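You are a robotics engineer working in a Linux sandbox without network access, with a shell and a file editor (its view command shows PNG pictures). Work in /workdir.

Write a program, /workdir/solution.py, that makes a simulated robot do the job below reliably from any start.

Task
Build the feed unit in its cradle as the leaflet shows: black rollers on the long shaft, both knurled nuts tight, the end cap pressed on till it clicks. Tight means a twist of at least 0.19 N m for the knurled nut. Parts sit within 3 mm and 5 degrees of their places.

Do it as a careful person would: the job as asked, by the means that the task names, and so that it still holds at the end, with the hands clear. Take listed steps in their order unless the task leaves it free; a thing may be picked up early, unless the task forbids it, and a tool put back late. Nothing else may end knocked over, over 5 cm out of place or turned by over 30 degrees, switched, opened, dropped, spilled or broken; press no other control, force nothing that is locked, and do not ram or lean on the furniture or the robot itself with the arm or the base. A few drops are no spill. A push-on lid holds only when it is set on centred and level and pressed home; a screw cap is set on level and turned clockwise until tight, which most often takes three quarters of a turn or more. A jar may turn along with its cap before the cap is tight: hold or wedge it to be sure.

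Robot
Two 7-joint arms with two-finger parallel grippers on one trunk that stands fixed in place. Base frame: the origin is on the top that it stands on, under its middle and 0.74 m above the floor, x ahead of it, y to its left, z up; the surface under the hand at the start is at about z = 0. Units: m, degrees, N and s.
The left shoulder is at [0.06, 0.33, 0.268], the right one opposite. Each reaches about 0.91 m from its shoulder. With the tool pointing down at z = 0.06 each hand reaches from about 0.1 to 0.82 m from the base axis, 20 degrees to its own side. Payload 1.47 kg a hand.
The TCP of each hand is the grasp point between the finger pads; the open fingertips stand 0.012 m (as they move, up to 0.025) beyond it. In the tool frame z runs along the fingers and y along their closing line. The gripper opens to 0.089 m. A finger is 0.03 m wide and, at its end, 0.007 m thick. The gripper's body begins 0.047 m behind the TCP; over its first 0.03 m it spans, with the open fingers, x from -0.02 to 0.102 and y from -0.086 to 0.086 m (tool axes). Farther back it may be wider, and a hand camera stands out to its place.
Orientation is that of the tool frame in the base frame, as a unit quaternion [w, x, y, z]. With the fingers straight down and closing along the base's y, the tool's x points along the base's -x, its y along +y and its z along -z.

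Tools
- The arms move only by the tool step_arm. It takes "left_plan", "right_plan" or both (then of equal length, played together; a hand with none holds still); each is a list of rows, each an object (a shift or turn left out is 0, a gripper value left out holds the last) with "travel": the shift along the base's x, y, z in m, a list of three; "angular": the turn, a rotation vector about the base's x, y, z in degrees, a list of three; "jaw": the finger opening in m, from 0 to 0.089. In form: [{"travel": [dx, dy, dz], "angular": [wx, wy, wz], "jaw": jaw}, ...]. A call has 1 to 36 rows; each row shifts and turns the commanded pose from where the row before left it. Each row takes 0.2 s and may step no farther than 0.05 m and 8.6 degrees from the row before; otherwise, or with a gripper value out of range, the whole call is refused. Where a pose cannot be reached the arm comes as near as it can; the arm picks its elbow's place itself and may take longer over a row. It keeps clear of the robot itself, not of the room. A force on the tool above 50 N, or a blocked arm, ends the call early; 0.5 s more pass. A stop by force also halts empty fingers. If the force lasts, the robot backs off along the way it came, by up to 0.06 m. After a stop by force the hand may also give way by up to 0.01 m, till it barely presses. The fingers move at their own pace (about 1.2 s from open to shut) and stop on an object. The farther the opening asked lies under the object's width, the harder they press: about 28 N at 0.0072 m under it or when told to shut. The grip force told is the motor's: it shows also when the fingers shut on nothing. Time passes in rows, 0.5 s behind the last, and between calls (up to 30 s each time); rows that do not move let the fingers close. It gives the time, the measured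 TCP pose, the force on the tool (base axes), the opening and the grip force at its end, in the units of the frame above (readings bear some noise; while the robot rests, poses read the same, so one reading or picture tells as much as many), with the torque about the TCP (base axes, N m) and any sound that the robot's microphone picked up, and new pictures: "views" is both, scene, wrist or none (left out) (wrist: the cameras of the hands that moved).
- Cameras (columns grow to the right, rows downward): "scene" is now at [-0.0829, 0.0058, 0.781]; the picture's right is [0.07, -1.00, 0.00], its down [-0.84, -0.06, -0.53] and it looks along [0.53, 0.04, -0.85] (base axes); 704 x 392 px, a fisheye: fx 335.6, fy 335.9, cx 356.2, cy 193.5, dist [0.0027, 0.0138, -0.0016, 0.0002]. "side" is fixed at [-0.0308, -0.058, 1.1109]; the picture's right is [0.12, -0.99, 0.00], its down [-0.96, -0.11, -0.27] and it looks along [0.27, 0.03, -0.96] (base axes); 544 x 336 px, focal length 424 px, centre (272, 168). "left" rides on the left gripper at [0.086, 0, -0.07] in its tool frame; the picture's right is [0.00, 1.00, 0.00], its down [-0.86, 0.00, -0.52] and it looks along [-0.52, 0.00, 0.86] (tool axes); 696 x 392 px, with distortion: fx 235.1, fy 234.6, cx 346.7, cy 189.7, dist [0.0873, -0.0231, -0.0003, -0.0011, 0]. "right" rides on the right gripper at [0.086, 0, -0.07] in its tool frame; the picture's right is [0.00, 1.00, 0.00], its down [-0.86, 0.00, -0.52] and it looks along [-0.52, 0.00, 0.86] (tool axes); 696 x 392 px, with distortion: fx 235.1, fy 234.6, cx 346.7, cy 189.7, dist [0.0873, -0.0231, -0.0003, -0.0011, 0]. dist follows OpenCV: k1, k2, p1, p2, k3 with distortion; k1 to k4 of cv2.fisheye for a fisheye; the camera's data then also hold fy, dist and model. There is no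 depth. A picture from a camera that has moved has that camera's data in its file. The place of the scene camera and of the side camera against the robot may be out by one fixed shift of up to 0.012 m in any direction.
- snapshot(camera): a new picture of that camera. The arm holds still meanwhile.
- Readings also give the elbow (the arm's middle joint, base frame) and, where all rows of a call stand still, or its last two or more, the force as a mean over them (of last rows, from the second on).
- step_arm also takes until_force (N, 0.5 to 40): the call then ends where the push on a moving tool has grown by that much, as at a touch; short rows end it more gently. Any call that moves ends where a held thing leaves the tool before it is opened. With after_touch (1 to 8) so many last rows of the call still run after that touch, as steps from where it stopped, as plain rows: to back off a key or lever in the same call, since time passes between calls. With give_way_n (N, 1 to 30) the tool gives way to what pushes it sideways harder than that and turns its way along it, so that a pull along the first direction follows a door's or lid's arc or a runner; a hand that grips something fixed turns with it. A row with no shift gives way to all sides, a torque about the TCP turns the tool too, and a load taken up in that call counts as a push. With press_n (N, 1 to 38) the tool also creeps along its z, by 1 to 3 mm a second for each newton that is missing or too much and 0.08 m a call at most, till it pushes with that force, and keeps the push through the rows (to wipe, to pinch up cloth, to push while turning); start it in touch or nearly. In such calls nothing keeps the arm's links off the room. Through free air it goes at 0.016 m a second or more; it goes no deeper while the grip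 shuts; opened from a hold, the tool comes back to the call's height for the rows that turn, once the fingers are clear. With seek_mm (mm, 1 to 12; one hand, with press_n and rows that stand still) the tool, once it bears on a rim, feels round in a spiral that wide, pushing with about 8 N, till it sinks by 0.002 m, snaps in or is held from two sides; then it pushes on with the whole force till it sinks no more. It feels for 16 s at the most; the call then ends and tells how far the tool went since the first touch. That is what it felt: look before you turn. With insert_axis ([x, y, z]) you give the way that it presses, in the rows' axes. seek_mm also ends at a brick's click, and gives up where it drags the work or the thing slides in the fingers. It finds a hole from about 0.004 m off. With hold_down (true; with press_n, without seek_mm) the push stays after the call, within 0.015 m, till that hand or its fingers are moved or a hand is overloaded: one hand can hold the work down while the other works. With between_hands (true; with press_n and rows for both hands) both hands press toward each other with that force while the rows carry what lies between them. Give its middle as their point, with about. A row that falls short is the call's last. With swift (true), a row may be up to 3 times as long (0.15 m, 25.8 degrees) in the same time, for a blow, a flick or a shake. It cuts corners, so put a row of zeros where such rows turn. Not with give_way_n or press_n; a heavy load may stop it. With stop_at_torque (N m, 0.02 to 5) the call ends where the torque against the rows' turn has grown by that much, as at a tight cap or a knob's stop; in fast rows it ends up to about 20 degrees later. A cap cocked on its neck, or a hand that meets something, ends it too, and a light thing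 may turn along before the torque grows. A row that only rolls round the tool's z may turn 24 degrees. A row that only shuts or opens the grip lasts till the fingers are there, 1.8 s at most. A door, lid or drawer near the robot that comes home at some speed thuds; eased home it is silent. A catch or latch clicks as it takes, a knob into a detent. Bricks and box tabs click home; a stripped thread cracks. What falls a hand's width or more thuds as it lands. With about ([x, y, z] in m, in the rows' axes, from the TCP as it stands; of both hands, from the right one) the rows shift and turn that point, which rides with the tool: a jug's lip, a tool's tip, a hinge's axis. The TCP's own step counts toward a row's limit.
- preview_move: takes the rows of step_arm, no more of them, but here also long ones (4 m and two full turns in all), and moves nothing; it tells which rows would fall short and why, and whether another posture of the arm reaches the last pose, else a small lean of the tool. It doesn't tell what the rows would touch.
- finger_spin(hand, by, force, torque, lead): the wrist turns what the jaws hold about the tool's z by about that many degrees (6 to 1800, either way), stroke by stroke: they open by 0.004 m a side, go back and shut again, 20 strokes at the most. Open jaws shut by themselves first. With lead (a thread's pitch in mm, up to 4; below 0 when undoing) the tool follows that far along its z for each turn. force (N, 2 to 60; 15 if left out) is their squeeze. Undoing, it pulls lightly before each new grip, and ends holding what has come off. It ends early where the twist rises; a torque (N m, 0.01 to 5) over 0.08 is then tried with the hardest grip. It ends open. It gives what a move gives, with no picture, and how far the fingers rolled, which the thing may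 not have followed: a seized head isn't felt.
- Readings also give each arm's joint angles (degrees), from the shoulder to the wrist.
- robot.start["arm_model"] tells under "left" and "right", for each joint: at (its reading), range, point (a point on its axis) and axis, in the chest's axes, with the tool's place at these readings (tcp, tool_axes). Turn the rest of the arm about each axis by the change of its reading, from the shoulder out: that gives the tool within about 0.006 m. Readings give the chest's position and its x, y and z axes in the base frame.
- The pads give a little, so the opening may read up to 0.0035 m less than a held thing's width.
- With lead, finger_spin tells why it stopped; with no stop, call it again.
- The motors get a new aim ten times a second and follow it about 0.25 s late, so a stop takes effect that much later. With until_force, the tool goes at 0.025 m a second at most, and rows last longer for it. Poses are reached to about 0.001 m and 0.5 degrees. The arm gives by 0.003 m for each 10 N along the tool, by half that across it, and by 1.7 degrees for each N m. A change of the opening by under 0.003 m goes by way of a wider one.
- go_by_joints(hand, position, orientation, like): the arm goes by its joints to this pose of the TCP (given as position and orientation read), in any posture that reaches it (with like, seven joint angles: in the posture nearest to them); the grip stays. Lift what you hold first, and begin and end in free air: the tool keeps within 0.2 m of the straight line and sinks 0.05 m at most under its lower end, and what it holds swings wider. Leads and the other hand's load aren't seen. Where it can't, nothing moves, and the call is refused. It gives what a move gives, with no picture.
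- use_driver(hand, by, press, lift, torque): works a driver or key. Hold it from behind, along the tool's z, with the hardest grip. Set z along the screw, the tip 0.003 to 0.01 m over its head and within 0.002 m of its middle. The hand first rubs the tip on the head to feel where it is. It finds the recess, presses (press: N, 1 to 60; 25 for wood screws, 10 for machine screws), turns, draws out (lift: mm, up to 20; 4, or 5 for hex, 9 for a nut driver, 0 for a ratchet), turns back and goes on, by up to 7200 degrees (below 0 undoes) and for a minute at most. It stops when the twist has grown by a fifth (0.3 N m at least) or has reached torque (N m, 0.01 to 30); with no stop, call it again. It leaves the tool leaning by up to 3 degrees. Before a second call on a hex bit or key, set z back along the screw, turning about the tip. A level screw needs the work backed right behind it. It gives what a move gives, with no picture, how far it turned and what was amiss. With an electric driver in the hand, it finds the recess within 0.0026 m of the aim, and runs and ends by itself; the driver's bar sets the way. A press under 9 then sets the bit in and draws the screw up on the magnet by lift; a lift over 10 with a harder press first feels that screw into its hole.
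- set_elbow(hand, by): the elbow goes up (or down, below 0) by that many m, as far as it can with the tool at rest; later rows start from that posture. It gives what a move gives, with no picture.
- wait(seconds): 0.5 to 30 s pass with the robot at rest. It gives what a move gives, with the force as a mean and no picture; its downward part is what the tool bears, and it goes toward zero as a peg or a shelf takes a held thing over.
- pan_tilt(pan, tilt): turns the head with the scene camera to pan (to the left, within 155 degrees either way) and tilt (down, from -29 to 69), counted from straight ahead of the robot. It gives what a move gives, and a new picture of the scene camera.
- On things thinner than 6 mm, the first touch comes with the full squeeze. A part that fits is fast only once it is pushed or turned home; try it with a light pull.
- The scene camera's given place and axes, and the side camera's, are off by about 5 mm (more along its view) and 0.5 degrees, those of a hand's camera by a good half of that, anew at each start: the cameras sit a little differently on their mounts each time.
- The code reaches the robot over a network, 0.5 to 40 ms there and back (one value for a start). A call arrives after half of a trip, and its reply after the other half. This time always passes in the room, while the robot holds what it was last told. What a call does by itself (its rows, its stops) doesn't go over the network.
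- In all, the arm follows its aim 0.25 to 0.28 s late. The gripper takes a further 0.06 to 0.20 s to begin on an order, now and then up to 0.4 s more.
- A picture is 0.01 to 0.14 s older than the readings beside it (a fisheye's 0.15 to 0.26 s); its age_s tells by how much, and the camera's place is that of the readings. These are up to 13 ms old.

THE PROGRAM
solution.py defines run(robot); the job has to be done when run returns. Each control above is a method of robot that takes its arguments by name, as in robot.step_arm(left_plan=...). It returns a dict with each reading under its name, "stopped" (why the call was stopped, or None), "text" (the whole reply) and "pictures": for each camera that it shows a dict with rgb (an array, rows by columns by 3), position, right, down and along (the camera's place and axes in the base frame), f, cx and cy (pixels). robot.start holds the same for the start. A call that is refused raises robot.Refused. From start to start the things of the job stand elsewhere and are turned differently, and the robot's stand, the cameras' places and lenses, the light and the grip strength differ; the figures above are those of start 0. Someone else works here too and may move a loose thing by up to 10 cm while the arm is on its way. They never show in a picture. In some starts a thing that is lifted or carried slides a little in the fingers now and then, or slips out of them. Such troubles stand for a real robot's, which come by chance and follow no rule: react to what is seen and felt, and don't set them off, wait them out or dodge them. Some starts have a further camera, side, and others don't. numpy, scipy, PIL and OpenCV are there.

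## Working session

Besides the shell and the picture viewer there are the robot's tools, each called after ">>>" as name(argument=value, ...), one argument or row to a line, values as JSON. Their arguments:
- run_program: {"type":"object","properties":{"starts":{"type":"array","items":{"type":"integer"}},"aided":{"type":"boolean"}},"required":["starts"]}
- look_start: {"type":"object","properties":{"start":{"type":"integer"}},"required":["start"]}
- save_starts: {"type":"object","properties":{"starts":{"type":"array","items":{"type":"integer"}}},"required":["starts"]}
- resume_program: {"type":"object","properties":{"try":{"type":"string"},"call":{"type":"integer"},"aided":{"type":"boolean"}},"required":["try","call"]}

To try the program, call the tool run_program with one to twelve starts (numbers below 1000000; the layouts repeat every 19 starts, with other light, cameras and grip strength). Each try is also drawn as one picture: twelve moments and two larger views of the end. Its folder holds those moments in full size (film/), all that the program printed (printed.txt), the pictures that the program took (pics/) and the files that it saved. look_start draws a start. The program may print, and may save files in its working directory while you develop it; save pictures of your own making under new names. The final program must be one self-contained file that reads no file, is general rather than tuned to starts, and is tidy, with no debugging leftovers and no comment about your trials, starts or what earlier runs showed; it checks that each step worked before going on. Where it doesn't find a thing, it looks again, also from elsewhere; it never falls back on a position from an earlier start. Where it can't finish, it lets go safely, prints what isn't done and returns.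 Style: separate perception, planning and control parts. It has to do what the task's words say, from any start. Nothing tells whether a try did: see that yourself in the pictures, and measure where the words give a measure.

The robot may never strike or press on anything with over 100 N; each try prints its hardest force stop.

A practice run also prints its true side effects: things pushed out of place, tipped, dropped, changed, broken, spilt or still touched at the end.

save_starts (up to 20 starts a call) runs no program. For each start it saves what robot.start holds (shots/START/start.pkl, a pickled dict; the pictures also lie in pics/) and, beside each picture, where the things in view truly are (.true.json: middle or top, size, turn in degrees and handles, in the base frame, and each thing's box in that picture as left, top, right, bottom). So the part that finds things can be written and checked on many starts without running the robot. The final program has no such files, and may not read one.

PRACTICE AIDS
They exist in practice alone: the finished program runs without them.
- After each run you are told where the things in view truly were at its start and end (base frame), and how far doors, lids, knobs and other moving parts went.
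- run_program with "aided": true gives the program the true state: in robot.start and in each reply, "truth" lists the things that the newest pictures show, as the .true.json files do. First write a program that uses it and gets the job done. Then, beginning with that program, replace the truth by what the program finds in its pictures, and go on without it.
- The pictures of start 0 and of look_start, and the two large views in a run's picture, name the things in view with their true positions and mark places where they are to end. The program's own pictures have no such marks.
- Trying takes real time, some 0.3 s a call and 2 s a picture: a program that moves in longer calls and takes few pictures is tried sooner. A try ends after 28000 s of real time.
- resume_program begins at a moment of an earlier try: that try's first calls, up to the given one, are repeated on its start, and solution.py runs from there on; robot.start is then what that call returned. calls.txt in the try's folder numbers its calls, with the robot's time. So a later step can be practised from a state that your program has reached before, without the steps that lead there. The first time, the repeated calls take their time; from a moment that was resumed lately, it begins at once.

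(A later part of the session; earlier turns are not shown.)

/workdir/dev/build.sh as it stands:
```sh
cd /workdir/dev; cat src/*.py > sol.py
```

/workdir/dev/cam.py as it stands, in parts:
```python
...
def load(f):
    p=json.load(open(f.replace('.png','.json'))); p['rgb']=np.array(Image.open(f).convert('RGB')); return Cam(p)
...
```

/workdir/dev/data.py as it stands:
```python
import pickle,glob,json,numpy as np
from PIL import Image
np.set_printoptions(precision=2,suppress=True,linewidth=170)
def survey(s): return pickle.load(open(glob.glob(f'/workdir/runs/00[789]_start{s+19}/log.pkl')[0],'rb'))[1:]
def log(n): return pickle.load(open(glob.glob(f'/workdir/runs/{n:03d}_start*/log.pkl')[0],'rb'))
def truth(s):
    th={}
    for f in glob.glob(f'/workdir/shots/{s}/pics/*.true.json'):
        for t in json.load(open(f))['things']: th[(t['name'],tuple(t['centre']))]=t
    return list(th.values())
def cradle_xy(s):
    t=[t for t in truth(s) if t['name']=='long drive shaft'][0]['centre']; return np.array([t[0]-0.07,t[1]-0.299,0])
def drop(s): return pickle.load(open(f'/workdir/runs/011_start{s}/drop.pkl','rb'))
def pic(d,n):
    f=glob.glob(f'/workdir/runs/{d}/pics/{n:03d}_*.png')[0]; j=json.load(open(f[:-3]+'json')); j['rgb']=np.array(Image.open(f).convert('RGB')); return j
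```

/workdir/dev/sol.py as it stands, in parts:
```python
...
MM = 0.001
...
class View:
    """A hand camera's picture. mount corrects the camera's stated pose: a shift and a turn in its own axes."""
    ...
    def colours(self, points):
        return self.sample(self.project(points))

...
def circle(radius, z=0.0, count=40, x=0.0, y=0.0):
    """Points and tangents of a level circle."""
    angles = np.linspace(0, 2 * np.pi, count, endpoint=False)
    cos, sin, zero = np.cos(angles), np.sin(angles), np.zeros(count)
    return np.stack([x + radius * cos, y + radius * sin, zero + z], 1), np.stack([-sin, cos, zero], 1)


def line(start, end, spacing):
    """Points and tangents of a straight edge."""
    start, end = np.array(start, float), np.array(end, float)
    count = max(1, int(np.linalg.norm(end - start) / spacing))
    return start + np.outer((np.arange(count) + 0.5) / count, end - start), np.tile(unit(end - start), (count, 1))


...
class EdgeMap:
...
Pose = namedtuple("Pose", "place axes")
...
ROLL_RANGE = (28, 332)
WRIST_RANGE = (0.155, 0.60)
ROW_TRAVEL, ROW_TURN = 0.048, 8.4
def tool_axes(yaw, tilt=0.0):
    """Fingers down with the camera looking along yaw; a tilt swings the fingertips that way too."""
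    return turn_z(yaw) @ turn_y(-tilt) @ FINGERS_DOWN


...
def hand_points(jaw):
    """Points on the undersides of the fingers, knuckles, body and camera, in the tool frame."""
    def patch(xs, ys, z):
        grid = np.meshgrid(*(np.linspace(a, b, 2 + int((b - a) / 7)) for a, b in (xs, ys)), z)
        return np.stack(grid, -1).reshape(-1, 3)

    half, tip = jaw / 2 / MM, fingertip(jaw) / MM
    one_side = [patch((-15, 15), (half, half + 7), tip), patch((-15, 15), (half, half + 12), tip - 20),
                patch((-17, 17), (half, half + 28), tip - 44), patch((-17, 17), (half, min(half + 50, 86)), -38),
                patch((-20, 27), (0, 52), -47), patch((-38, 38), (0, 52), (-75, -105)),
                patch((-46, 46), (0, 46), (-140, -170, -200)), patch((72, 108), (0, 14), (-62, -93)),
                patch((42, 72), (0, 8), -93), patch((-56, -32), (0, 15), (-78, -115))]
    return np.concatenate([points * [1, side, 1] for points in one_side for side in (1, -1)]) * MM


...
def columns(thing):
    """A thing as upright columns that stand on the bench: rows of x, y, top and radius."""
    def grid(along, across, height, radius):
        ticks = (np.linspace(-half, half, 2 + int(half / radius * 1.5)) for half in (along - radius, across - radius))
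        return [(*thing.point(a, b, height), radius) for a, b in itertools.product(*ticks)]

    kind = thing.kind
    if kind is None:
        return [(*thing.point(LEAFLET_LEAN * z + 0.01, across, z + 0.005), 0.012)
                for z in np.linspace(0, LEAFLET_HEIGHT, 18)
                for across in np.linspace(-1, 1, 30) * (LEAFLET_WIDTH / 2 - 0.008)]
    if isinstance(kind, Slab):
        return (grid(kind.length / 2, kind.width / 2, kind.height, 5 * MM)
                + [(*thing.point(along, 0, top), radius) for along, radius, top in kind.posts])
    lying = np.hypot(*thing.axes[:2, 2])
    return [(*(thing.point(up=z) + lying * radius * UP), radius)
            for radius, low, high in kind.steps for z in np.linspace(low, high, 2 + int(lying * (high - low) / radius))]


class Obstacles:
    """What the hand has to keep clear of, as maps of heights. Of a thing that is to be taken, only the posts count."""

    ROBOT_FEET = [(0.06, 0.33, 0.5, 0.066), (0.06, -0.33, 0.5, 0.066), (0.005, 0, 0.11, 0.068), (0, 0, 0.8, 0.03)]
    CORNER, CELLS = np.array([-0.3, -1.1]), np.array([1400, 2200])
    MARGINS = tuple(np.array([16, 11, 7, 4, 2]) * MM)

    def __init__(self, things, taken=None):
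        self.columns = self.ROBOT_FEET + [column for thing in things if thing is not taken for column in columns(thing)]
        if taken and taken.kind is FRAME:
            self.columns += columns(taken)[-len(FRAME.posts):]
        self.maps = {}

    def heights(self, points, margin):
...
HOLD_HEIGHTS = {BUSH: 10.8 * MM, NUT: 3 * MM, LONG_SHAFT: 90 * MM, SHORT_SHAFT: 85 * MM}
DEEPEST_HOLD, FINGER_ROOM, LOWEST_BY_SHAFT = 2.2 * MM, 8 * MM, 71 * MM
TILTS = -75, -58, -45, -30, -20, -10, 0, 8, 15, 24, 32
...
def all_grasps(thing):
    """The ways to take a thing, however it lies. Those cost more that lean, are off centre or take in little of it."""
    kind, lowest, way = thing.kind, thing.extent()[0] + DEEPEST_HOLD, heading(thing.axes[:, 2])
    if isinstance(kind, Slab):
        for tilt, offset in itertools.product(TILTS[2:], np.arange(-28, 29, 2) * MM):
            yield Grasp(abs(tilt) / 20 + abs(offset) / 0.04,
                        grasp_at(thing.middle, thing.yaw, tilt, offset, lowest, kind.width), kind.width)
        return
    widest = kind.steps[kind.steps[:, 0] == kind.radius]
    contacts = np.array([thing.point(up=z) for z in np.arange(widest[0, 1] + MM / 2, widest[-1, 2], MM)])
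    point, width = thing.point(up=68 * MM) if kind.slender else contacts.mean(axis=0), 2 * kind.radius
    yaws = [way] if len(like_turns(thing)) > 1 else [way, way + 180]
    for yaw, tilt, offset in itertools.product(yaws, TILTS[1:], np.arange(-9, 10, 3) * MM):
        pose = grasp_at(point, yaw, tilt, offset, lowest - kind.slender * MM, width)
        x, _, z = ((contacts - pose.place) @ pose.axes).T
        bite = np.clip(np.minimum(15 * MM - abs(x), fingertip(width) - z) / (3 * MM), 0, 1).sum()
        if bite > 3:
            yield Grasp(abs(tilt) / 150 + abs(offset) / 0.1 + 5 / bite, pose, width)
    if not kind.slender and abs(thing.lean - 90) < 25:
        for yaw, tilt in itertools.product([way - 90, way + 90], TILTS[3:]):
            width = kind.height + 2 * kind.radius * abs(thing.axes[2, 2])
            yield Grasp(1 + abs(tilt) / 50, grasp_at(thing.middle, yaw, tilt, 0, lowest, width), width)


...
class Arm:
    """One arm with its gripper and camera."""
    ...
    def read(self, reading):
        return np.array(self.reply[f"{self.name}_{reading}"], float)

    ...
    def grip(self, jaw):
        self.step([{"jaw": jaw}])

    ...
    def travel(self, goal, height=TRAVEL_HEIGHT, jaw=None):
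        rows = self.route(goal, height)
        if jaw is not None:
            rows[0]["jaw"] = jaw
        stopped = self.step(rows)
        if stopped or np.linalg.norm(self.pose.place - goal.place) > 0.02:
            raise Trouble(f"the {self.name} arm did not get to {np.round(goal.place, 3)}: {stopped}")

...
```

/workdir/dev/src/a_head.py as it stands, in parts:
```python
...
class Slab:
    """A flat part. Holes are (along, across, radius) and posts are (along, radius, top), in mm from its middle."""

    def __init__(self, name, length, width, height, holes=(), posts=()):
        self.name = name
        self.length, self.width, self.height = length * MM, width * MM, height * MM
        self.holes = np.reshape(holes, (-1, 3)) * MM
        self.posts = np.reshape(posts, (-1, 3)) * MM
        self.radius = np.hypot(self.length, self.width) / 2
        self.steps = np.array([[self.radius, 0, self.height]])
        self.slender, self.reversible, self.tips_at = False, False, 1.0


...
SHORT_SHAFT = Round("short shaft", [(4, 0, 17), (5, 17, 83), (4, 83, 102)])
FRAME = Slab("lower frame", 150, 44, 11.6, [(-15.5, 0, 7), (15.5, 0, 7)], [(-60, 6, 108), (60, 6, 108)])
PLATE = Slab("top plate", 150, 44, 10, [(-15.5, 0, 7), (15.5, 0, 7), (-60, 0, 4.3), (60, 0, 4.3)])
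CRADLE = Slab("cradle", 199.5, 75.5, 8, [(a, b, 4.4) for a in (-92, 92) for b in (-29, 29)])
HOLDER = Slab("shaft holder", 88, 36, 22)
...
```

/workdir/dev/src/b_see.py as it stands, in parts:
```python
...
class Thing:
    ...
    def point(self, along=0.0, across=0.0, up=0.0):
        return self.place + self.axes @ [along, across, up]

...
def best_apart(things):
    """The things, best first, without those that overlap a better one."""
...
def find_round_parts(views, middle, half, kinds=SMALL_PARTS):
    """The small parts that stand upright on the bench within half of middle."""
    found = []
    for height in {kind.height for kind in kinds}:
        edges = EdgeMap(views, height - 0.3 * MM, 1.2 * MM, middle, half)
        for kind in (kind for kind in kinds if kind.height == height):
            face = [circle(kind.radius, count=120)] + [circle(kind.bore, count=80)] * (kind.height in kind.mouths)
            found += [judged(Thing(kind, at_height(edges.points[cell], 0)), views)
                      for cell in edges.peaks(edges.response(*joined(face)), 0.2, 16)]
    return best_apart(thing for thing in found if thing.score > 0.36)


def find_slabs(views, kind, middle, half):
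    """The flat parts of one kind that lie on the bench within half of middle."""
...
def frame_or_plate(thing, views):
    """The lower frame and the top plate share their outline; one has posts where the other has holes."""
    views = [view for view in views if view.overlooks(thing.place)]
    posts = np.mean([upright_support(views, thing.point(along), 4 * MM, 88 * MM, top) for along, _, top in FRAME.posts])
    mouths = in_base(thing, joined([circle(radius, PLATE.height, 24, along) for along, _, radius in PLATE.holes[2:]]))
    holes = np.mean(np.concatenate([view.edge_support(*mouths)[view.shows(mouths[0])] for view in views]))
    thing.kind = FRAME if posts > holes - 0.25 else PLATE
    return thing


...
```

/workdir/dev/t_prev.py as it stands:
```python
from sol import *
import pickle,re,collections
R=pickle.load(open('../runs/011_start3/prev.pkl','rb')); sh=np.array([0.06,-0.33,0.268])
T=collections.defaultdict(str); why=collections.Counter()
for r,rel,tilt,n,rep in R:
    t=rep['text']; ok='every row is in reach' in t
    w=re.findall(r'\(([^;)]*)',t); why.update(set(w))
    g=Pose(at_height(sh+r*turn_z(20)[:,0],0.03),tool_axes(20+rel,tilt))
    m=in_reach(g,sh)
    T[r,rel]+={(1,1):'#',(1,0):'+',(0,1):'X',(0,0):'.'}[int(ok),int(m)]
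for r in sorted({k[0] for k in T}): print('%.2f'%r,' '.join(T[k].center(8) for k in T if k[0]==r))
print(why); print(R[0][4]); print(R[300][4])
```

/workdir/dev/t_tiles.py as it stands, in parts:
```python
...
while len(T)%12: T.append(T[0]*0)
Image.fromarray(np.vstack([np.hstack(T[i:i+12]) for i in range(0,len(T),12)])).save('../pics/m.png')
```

View /workdir/pics/m.png

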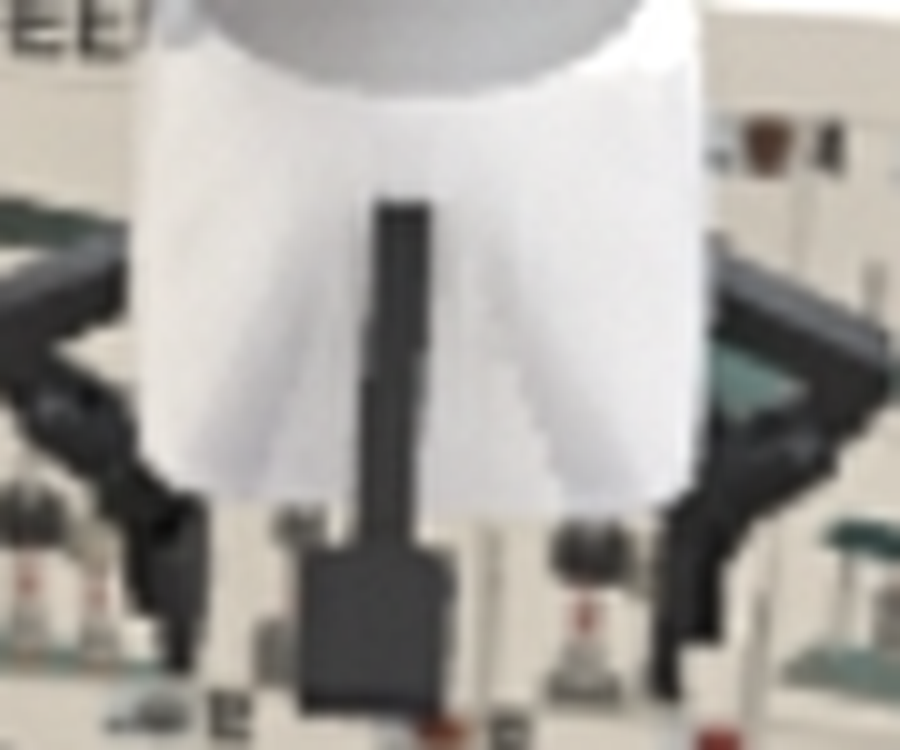

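```bash
cd /workdir/dev; cat > x3.py <<'EOF'

import pickle
def run(robot):
    L,R=Arm(robot,'left'),Arm(robot,'right'); out=[]
    L.travel(Pose(np.array([0.35,0.04,0.22]),tool_axes(180)),0.22)
    R.travel(Pose(np.array([0.35,-0.09,0.25]),tool_axes(90,20)),0.25)
    for yaw in (180,90,270):
        L.travel(Pose(np.array([0.35,0.04,0.22]),tool_axes(yaw)),0.22)
        for jaw in (0.052,0.028):
            L.grip(jaw); L.reply=robot.wait(seconds=1); out.append((yaw,jaw,tuple(L.pose),robot.snapshot(camera='right')['pictures']['right']))
    pickle.dump(out,open('g.pkl','wb'))
EOF
cat sol.py x3.py > ../solution.py
```

```text
(no output)
```

>>> run_program(
  starts=[4],
  aided=true,
)

```text
start 4: the program ran to its end; ended at 38 s after 23 calls; force stops 0; side effects: none; picture: runs/012_start4/film.png
truly, at the start (base frame, m): lower frame middle [0.449, 0.068, 0.054], turned -87.0 degrees; top plate middle [0.463, -0.134, 0.005], turned -89.0 degrees; flanged bush middle [0.121, -0.022, 0.009], turned -171.0 degrees; flanged bush middle [0.263, -0.192, 0.009], turned 89.0 degrees; flanged bush middle [0.151, 0.244, 0.009], turned 9.0 degrees; flanged bush middle [0.246, 0.247, 0.009], turned 59.0 degrees; long drive shaft middle [0.392, 0.274, 0.068], turned -90.0 degrees; short idler shaft middle [0.392, 0.226, 0.056], turned -90.0 degrees; spacer sleeve middle [0.442, -0.28, 0.006], turned 159.0 degrees; rubber roller middle [0.393, -0.264, 0.01], turned 171.0 degrees; spacer sleeve middle [0.188, -0.213, 0.006], turned 115.0 degrees; rubber roller middle [0.143, -0.09, 0.01], turned -163.0 degrees; spacer sleeve middle [0.422, -0.323, 0.006], turned 40.0 degrees; nylon roller middle [0.301, -0.303, 0.01], turned -174.0 degrees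; spacer sleeve middle [0.229, -0.128, 0.006], turned 75.0 degrees; nylon roller middle [0.181, -0.163, 0.01], turned -34.0 degrees
truly, at the end (base frame, m): lower frame middle [0.449, 0.068, 0.054], turned -87.0 degrees; top plate middle [0.463, -0.134, 0.005], turned -89.0 degrees; flanged bush middle [0.121, -0.022, 0.009], turned -171.0 degrees; flanged bush middle [0.263, -0.192, 0.009], turned 89.0 degrees; flanged bush middle [0.151, 0.244, 0.009], turned 9.0 degrees; flanged bush middle [0.246, 0.247, 0.009], turned 59.0 degrees; long drive shaft middle [0.392, 0.274, 0.068], turned -90.0 degrees; short idler shaft middle [0.392, 0.226, 0.056], turned -90.0 degrees; spacer sleeve middle [0.442, -0.28, 0.006], turned 159.0 degrees; rubber roller middle [0.393, -0.264, 0.01], turned 171.0 degrees; spacer sleeve middle [0.188, -0.213, 0.006], turned 115.0 degrees; rubber roller middle [0.143, -0.09, 0.01], turned -163.0 degrees; spacer sleeve middle [0.422, -0.323, 0.006], turned 40.0 degrees; nylon roller middle [0.301, -0.303, 0.01], turned -174.0 degrees; spacer sleeve middle [0.229, -0.128, 0.006], turned 75.0 degrees; nylon roller middle [0.181, -0.163, 0.01], turned -34.0 degrees
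```

```bash
cd /workdir/dev; cat > g3.py <<'EOF'
from sol import *
import pickle
O=pickle.load(open('../runs/012_start4/g.pkl','rb')); tiles=[]
def ortho(o,ax,off):
    yaw,jaw,(p,A),pic=o; v=View(pic); S=3
    a=np.arange(-115,115,1/S); z=np.arange(-130,35,1/S); G=np.zeros((len(z),len(a),3)); G[...,ax]=a; G[...,2]=z[:,None]; G[...,1-ax]=off
    im=np.clip(255*(np.clip(v.colours(p+G*MM@A.T),0,255)/255)**0.6,0,255).astype(np.uint8)
    for t in range(-100,101,20):
        cv2.line(im,(int((t+115)*S),0),(int((t+115)*S),12),(255,0,0)); cv2.putText(im,str(t),(int((t+115)*S)-10,24),0,0.35,(255,0,0))
    for t in range(-120,31,20): cv2.putText(im,str(t),(0,int((t+130)*S)+4),0,0.35,(255,0,0))
    for q in hand_points(jaw)*1000: cv2.circle(im,(int((q[ax]+115)*S),int((q[2]+130)*S)),1,(255,255,0),-1)
    return im
tiles=[ortho(O[0],1,-8),ortho(O[2],1,-8),ortho(O[3],1,-8),ortho(O[0],0,0)]
tiles[0]=ortho(O[0],0,65*np.sign((View(O[0][3]).eye-O[0][2][0])@O[0][2][1][:,1]))
cv2.imwrite('../pics/m.png',np.vstack([np.hstack(tiles[1:3]),np.hstack([tiles[0],tiles[3]])])[...,::-1])
EOF
python g3.py
```

```text
(no output)
```

View /workdir/pics/m.png

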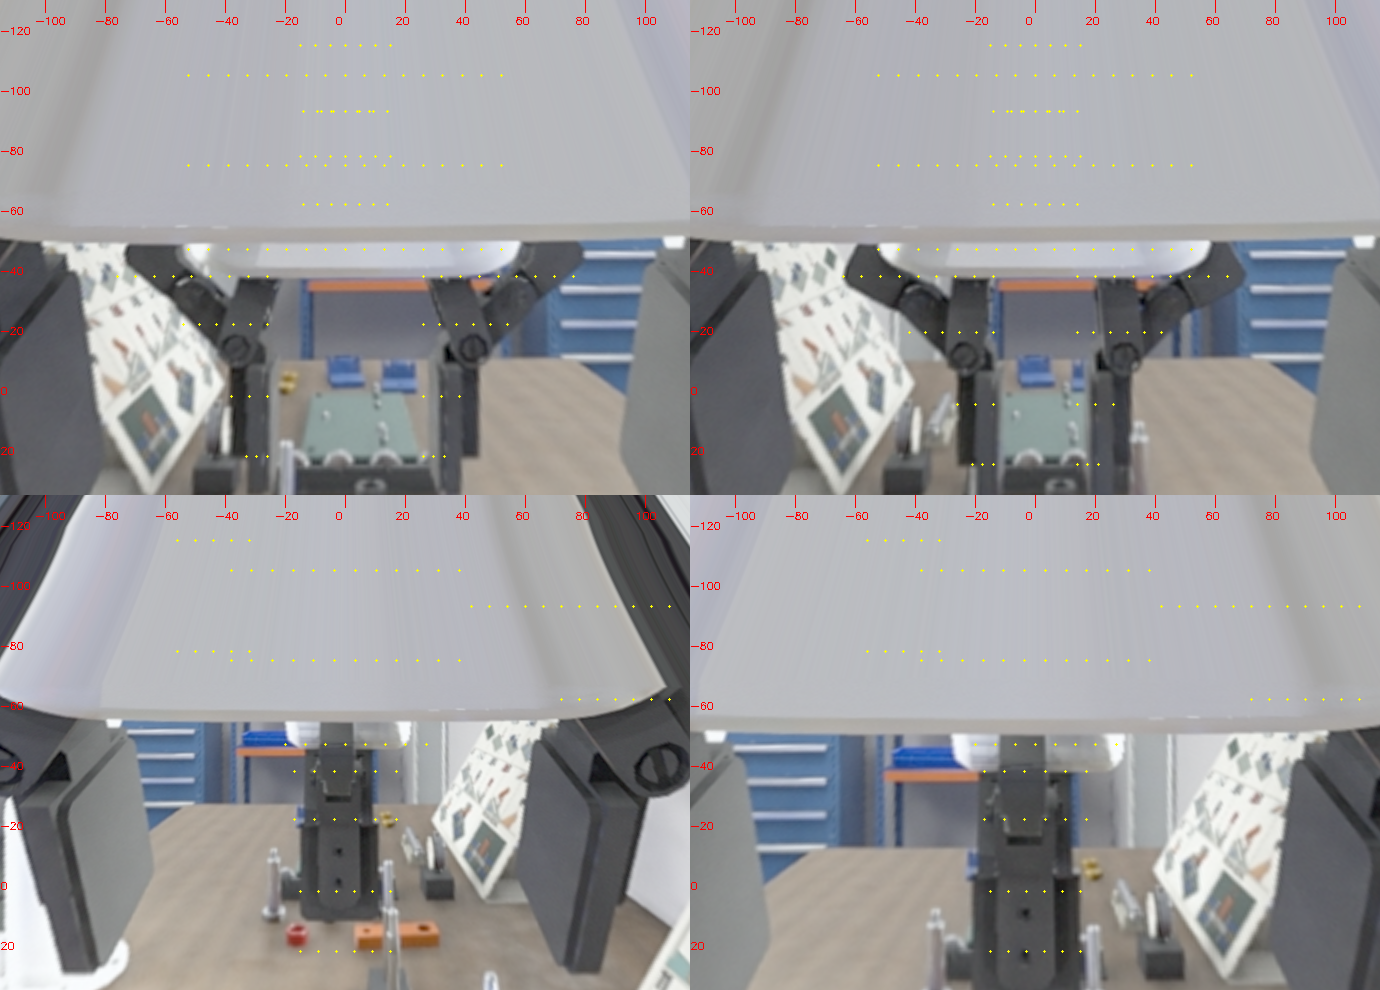

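```bash
cd /workdir/dev; python - <<'EOF'
def sub(f,*pairs):
    s=open(f).read()
    for a,b in pairs:
        assert a in s,a
        s=s.replace(a,b)
    open(f,'w').write(s)
open('ed.py','w').write('''def sub(f,*pairs):
    f='/workdir/dev/src/'+f+'.py'; s=open(f).read()
    for a,b in pairs:
        assert a in s,a
        s=s.replace(a,b)
    open(f,'w').write(s)
def cut(f,a,b,new):
    f='/workdir/dev/src/'+f+'.py'; s=open(f).read(); i=s.index(a); j=s.index(b,i) if b else len(s)
    open(f,'w').write(s[:i]+new+s[j:])
''')
from ed import *
sub('c_plan',('patch((-17, 17), (half, half + 28), tip - 44), patch((-17, 17), (half, min(half + 50, 86)), -38),',
 'patch((-13, 13), (half, half + 28), tip - 44), patch((-10, 10), (half, min(0.85 * half + 54, 86)), -33),'),
 ('patch((-20, 27), (0, 52), -47)','patch((-20, 27), (0, 52), -42)'),('2.2 * MM, 8 * MM, 71 * MM','2.2 * MM, 8 * MM, 73 * MM'),
 ('WRIST_RANGE = (0.155, 0.60)','WRIST_RANGE = (0.155, 0.62)'),
 ('[(*thing.point(along, 0, top), radius) for along, radius, top in kind.posts]','[(*thing.point(*top), radius) for *top, radius in kind.posts]'),
 ('np.arange(-28, 29, 2) * MM','np.arange(-46, 47, 2) * MM'),('TILTS[2:], np.arange(-46','TILTS[3:], np.arange(-46'),
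 ('[16, 11, 7, 4, 2]','[16, 11, 7, 4, 2, 1]'))
sub('a_head',('posts are (along, radius, top), in mm from its middle','posts (along, across, top, radius), in mm'),('np.reshape(posts, (-1, 3))','np.reshape(posts, (-1, 4))'),
 ('[(-60, 6, 108), (60, 6, 108)]','[(-60, 0, 108, 5), (60, 0, 108, 5)]'),
 ('for b in (-29, 29)])','for b in (-29, 29)],\n              [(way * a, b, 16, 4) for way in (-1, 1) for a in range(48, 80, 6) for b in (-26, 26)])'))
sub('b_see',('for along, _, top in FRAME.posts','for along, _, top, _ in FRAME.posts'),
 ('''    return best_apart(thing for thing in found if thing.score > 0.36)


def find_slabs''','''    return best_apart(thing for thing in found if thing.score > 0.28)


def find_slabs'''))
EOF
sh build.sh; python t_prev.py | cut -c1-150 | head -20; export OMP_NUM_THREADS=1; (python t_survey.py 0 3 17 2 8 > /tmp/s1.txt 2>&1 &) ; python t_plan.py 0 3 11 15 16 7 > /tmp/s2.txt 2>&1; sleep 15; cut -c1-200 /tmp/s1.txt | grep -v ==;cat /tmp/s2.txt
```

```text
0.13  #....    .....    .....    ...+X   .....+##  ...+#    .....    #....  
0.16  #+...    #+...    +....    ...+#   .....+##  ...+#    ....+    #+...  
0.20  ##+..    ##+..    #+++#    ..+##   ....+###  ..+##    #+++#    ##+..  
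0.24  ###..    ###++    #####    .+###   ...+####  ++###    #####    ###+.  
0.30 ######++ ######## ######## ++###### ..+##### ++###### ######## ######++
0.36 ######## ######## ######## ######## .+###### ######## ######## ########
0.42 ######## ######## ######## ######## ######## ######## ######## ########
0.50 +####### ######## ######## ######## #######+ ######## ######## +#######
0.60 ...##### .+###### ######## ######+. ######.. ######+. ######## ..+#####
0.68 ....#### ....#### ++#####+ #####... #####... #####... ++#####+ ....####
Counter({"row 4: the arm would meet the robot's body": 12, 'row 5: the arm is stretched': 12, "row 6: the arm would meet the robot's body": 11, 'row 3
{'stopped': None, 'text': 'every row is in reach', 'every row is in reach': '', 'pictures': {}}
{'stopped': None, 'text': 'every row is in reach', 'every row is in reach': '', 'pictures': {}}
Traceback (most recent call last):
  File "/workdir/dev/t_survey.py", line 20, in <module>
AttributeError: 'tuple' object has no attribute 'items'
0 t6 low:L2.0(0>0 x-10) NOPLAN flanged bush0
3 t5 [bla:R0.9(8>8 x-0) [ -0. -26.]] [knu:L1.3(0>0 x0) [-14.  24.]] [spa:L1.1(0>0 x0) [-8. 28.]] low:L3.1(-20>-20 x-36) NOPLAN flanged bush0 end:R3.5
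11 t7 [whi:L0.7(0>0 x0) [-10.  -4.]] [spa:L1.6(0>0 x3) [-12.  12.]] low:L1.2(0>0 x-8)
15 t8 [whi:R0.9(8>8 x-0) [  6. -30.]] [bel:R0.9(0>0 x0) [10. -8.]] [spa:L1.8(15>15 x9) [-16. -10.]] low:L2.7(-10>-10 x-28)
16 t7 [end:L1.5(0>0 x-6) [-10. -20.]] low:L2.1(0>0 x-14)
7 t7 [spa:R1.7(-20>-20 x-9) [  2. -24.]] low:R0.9(0>0 x-8)
```

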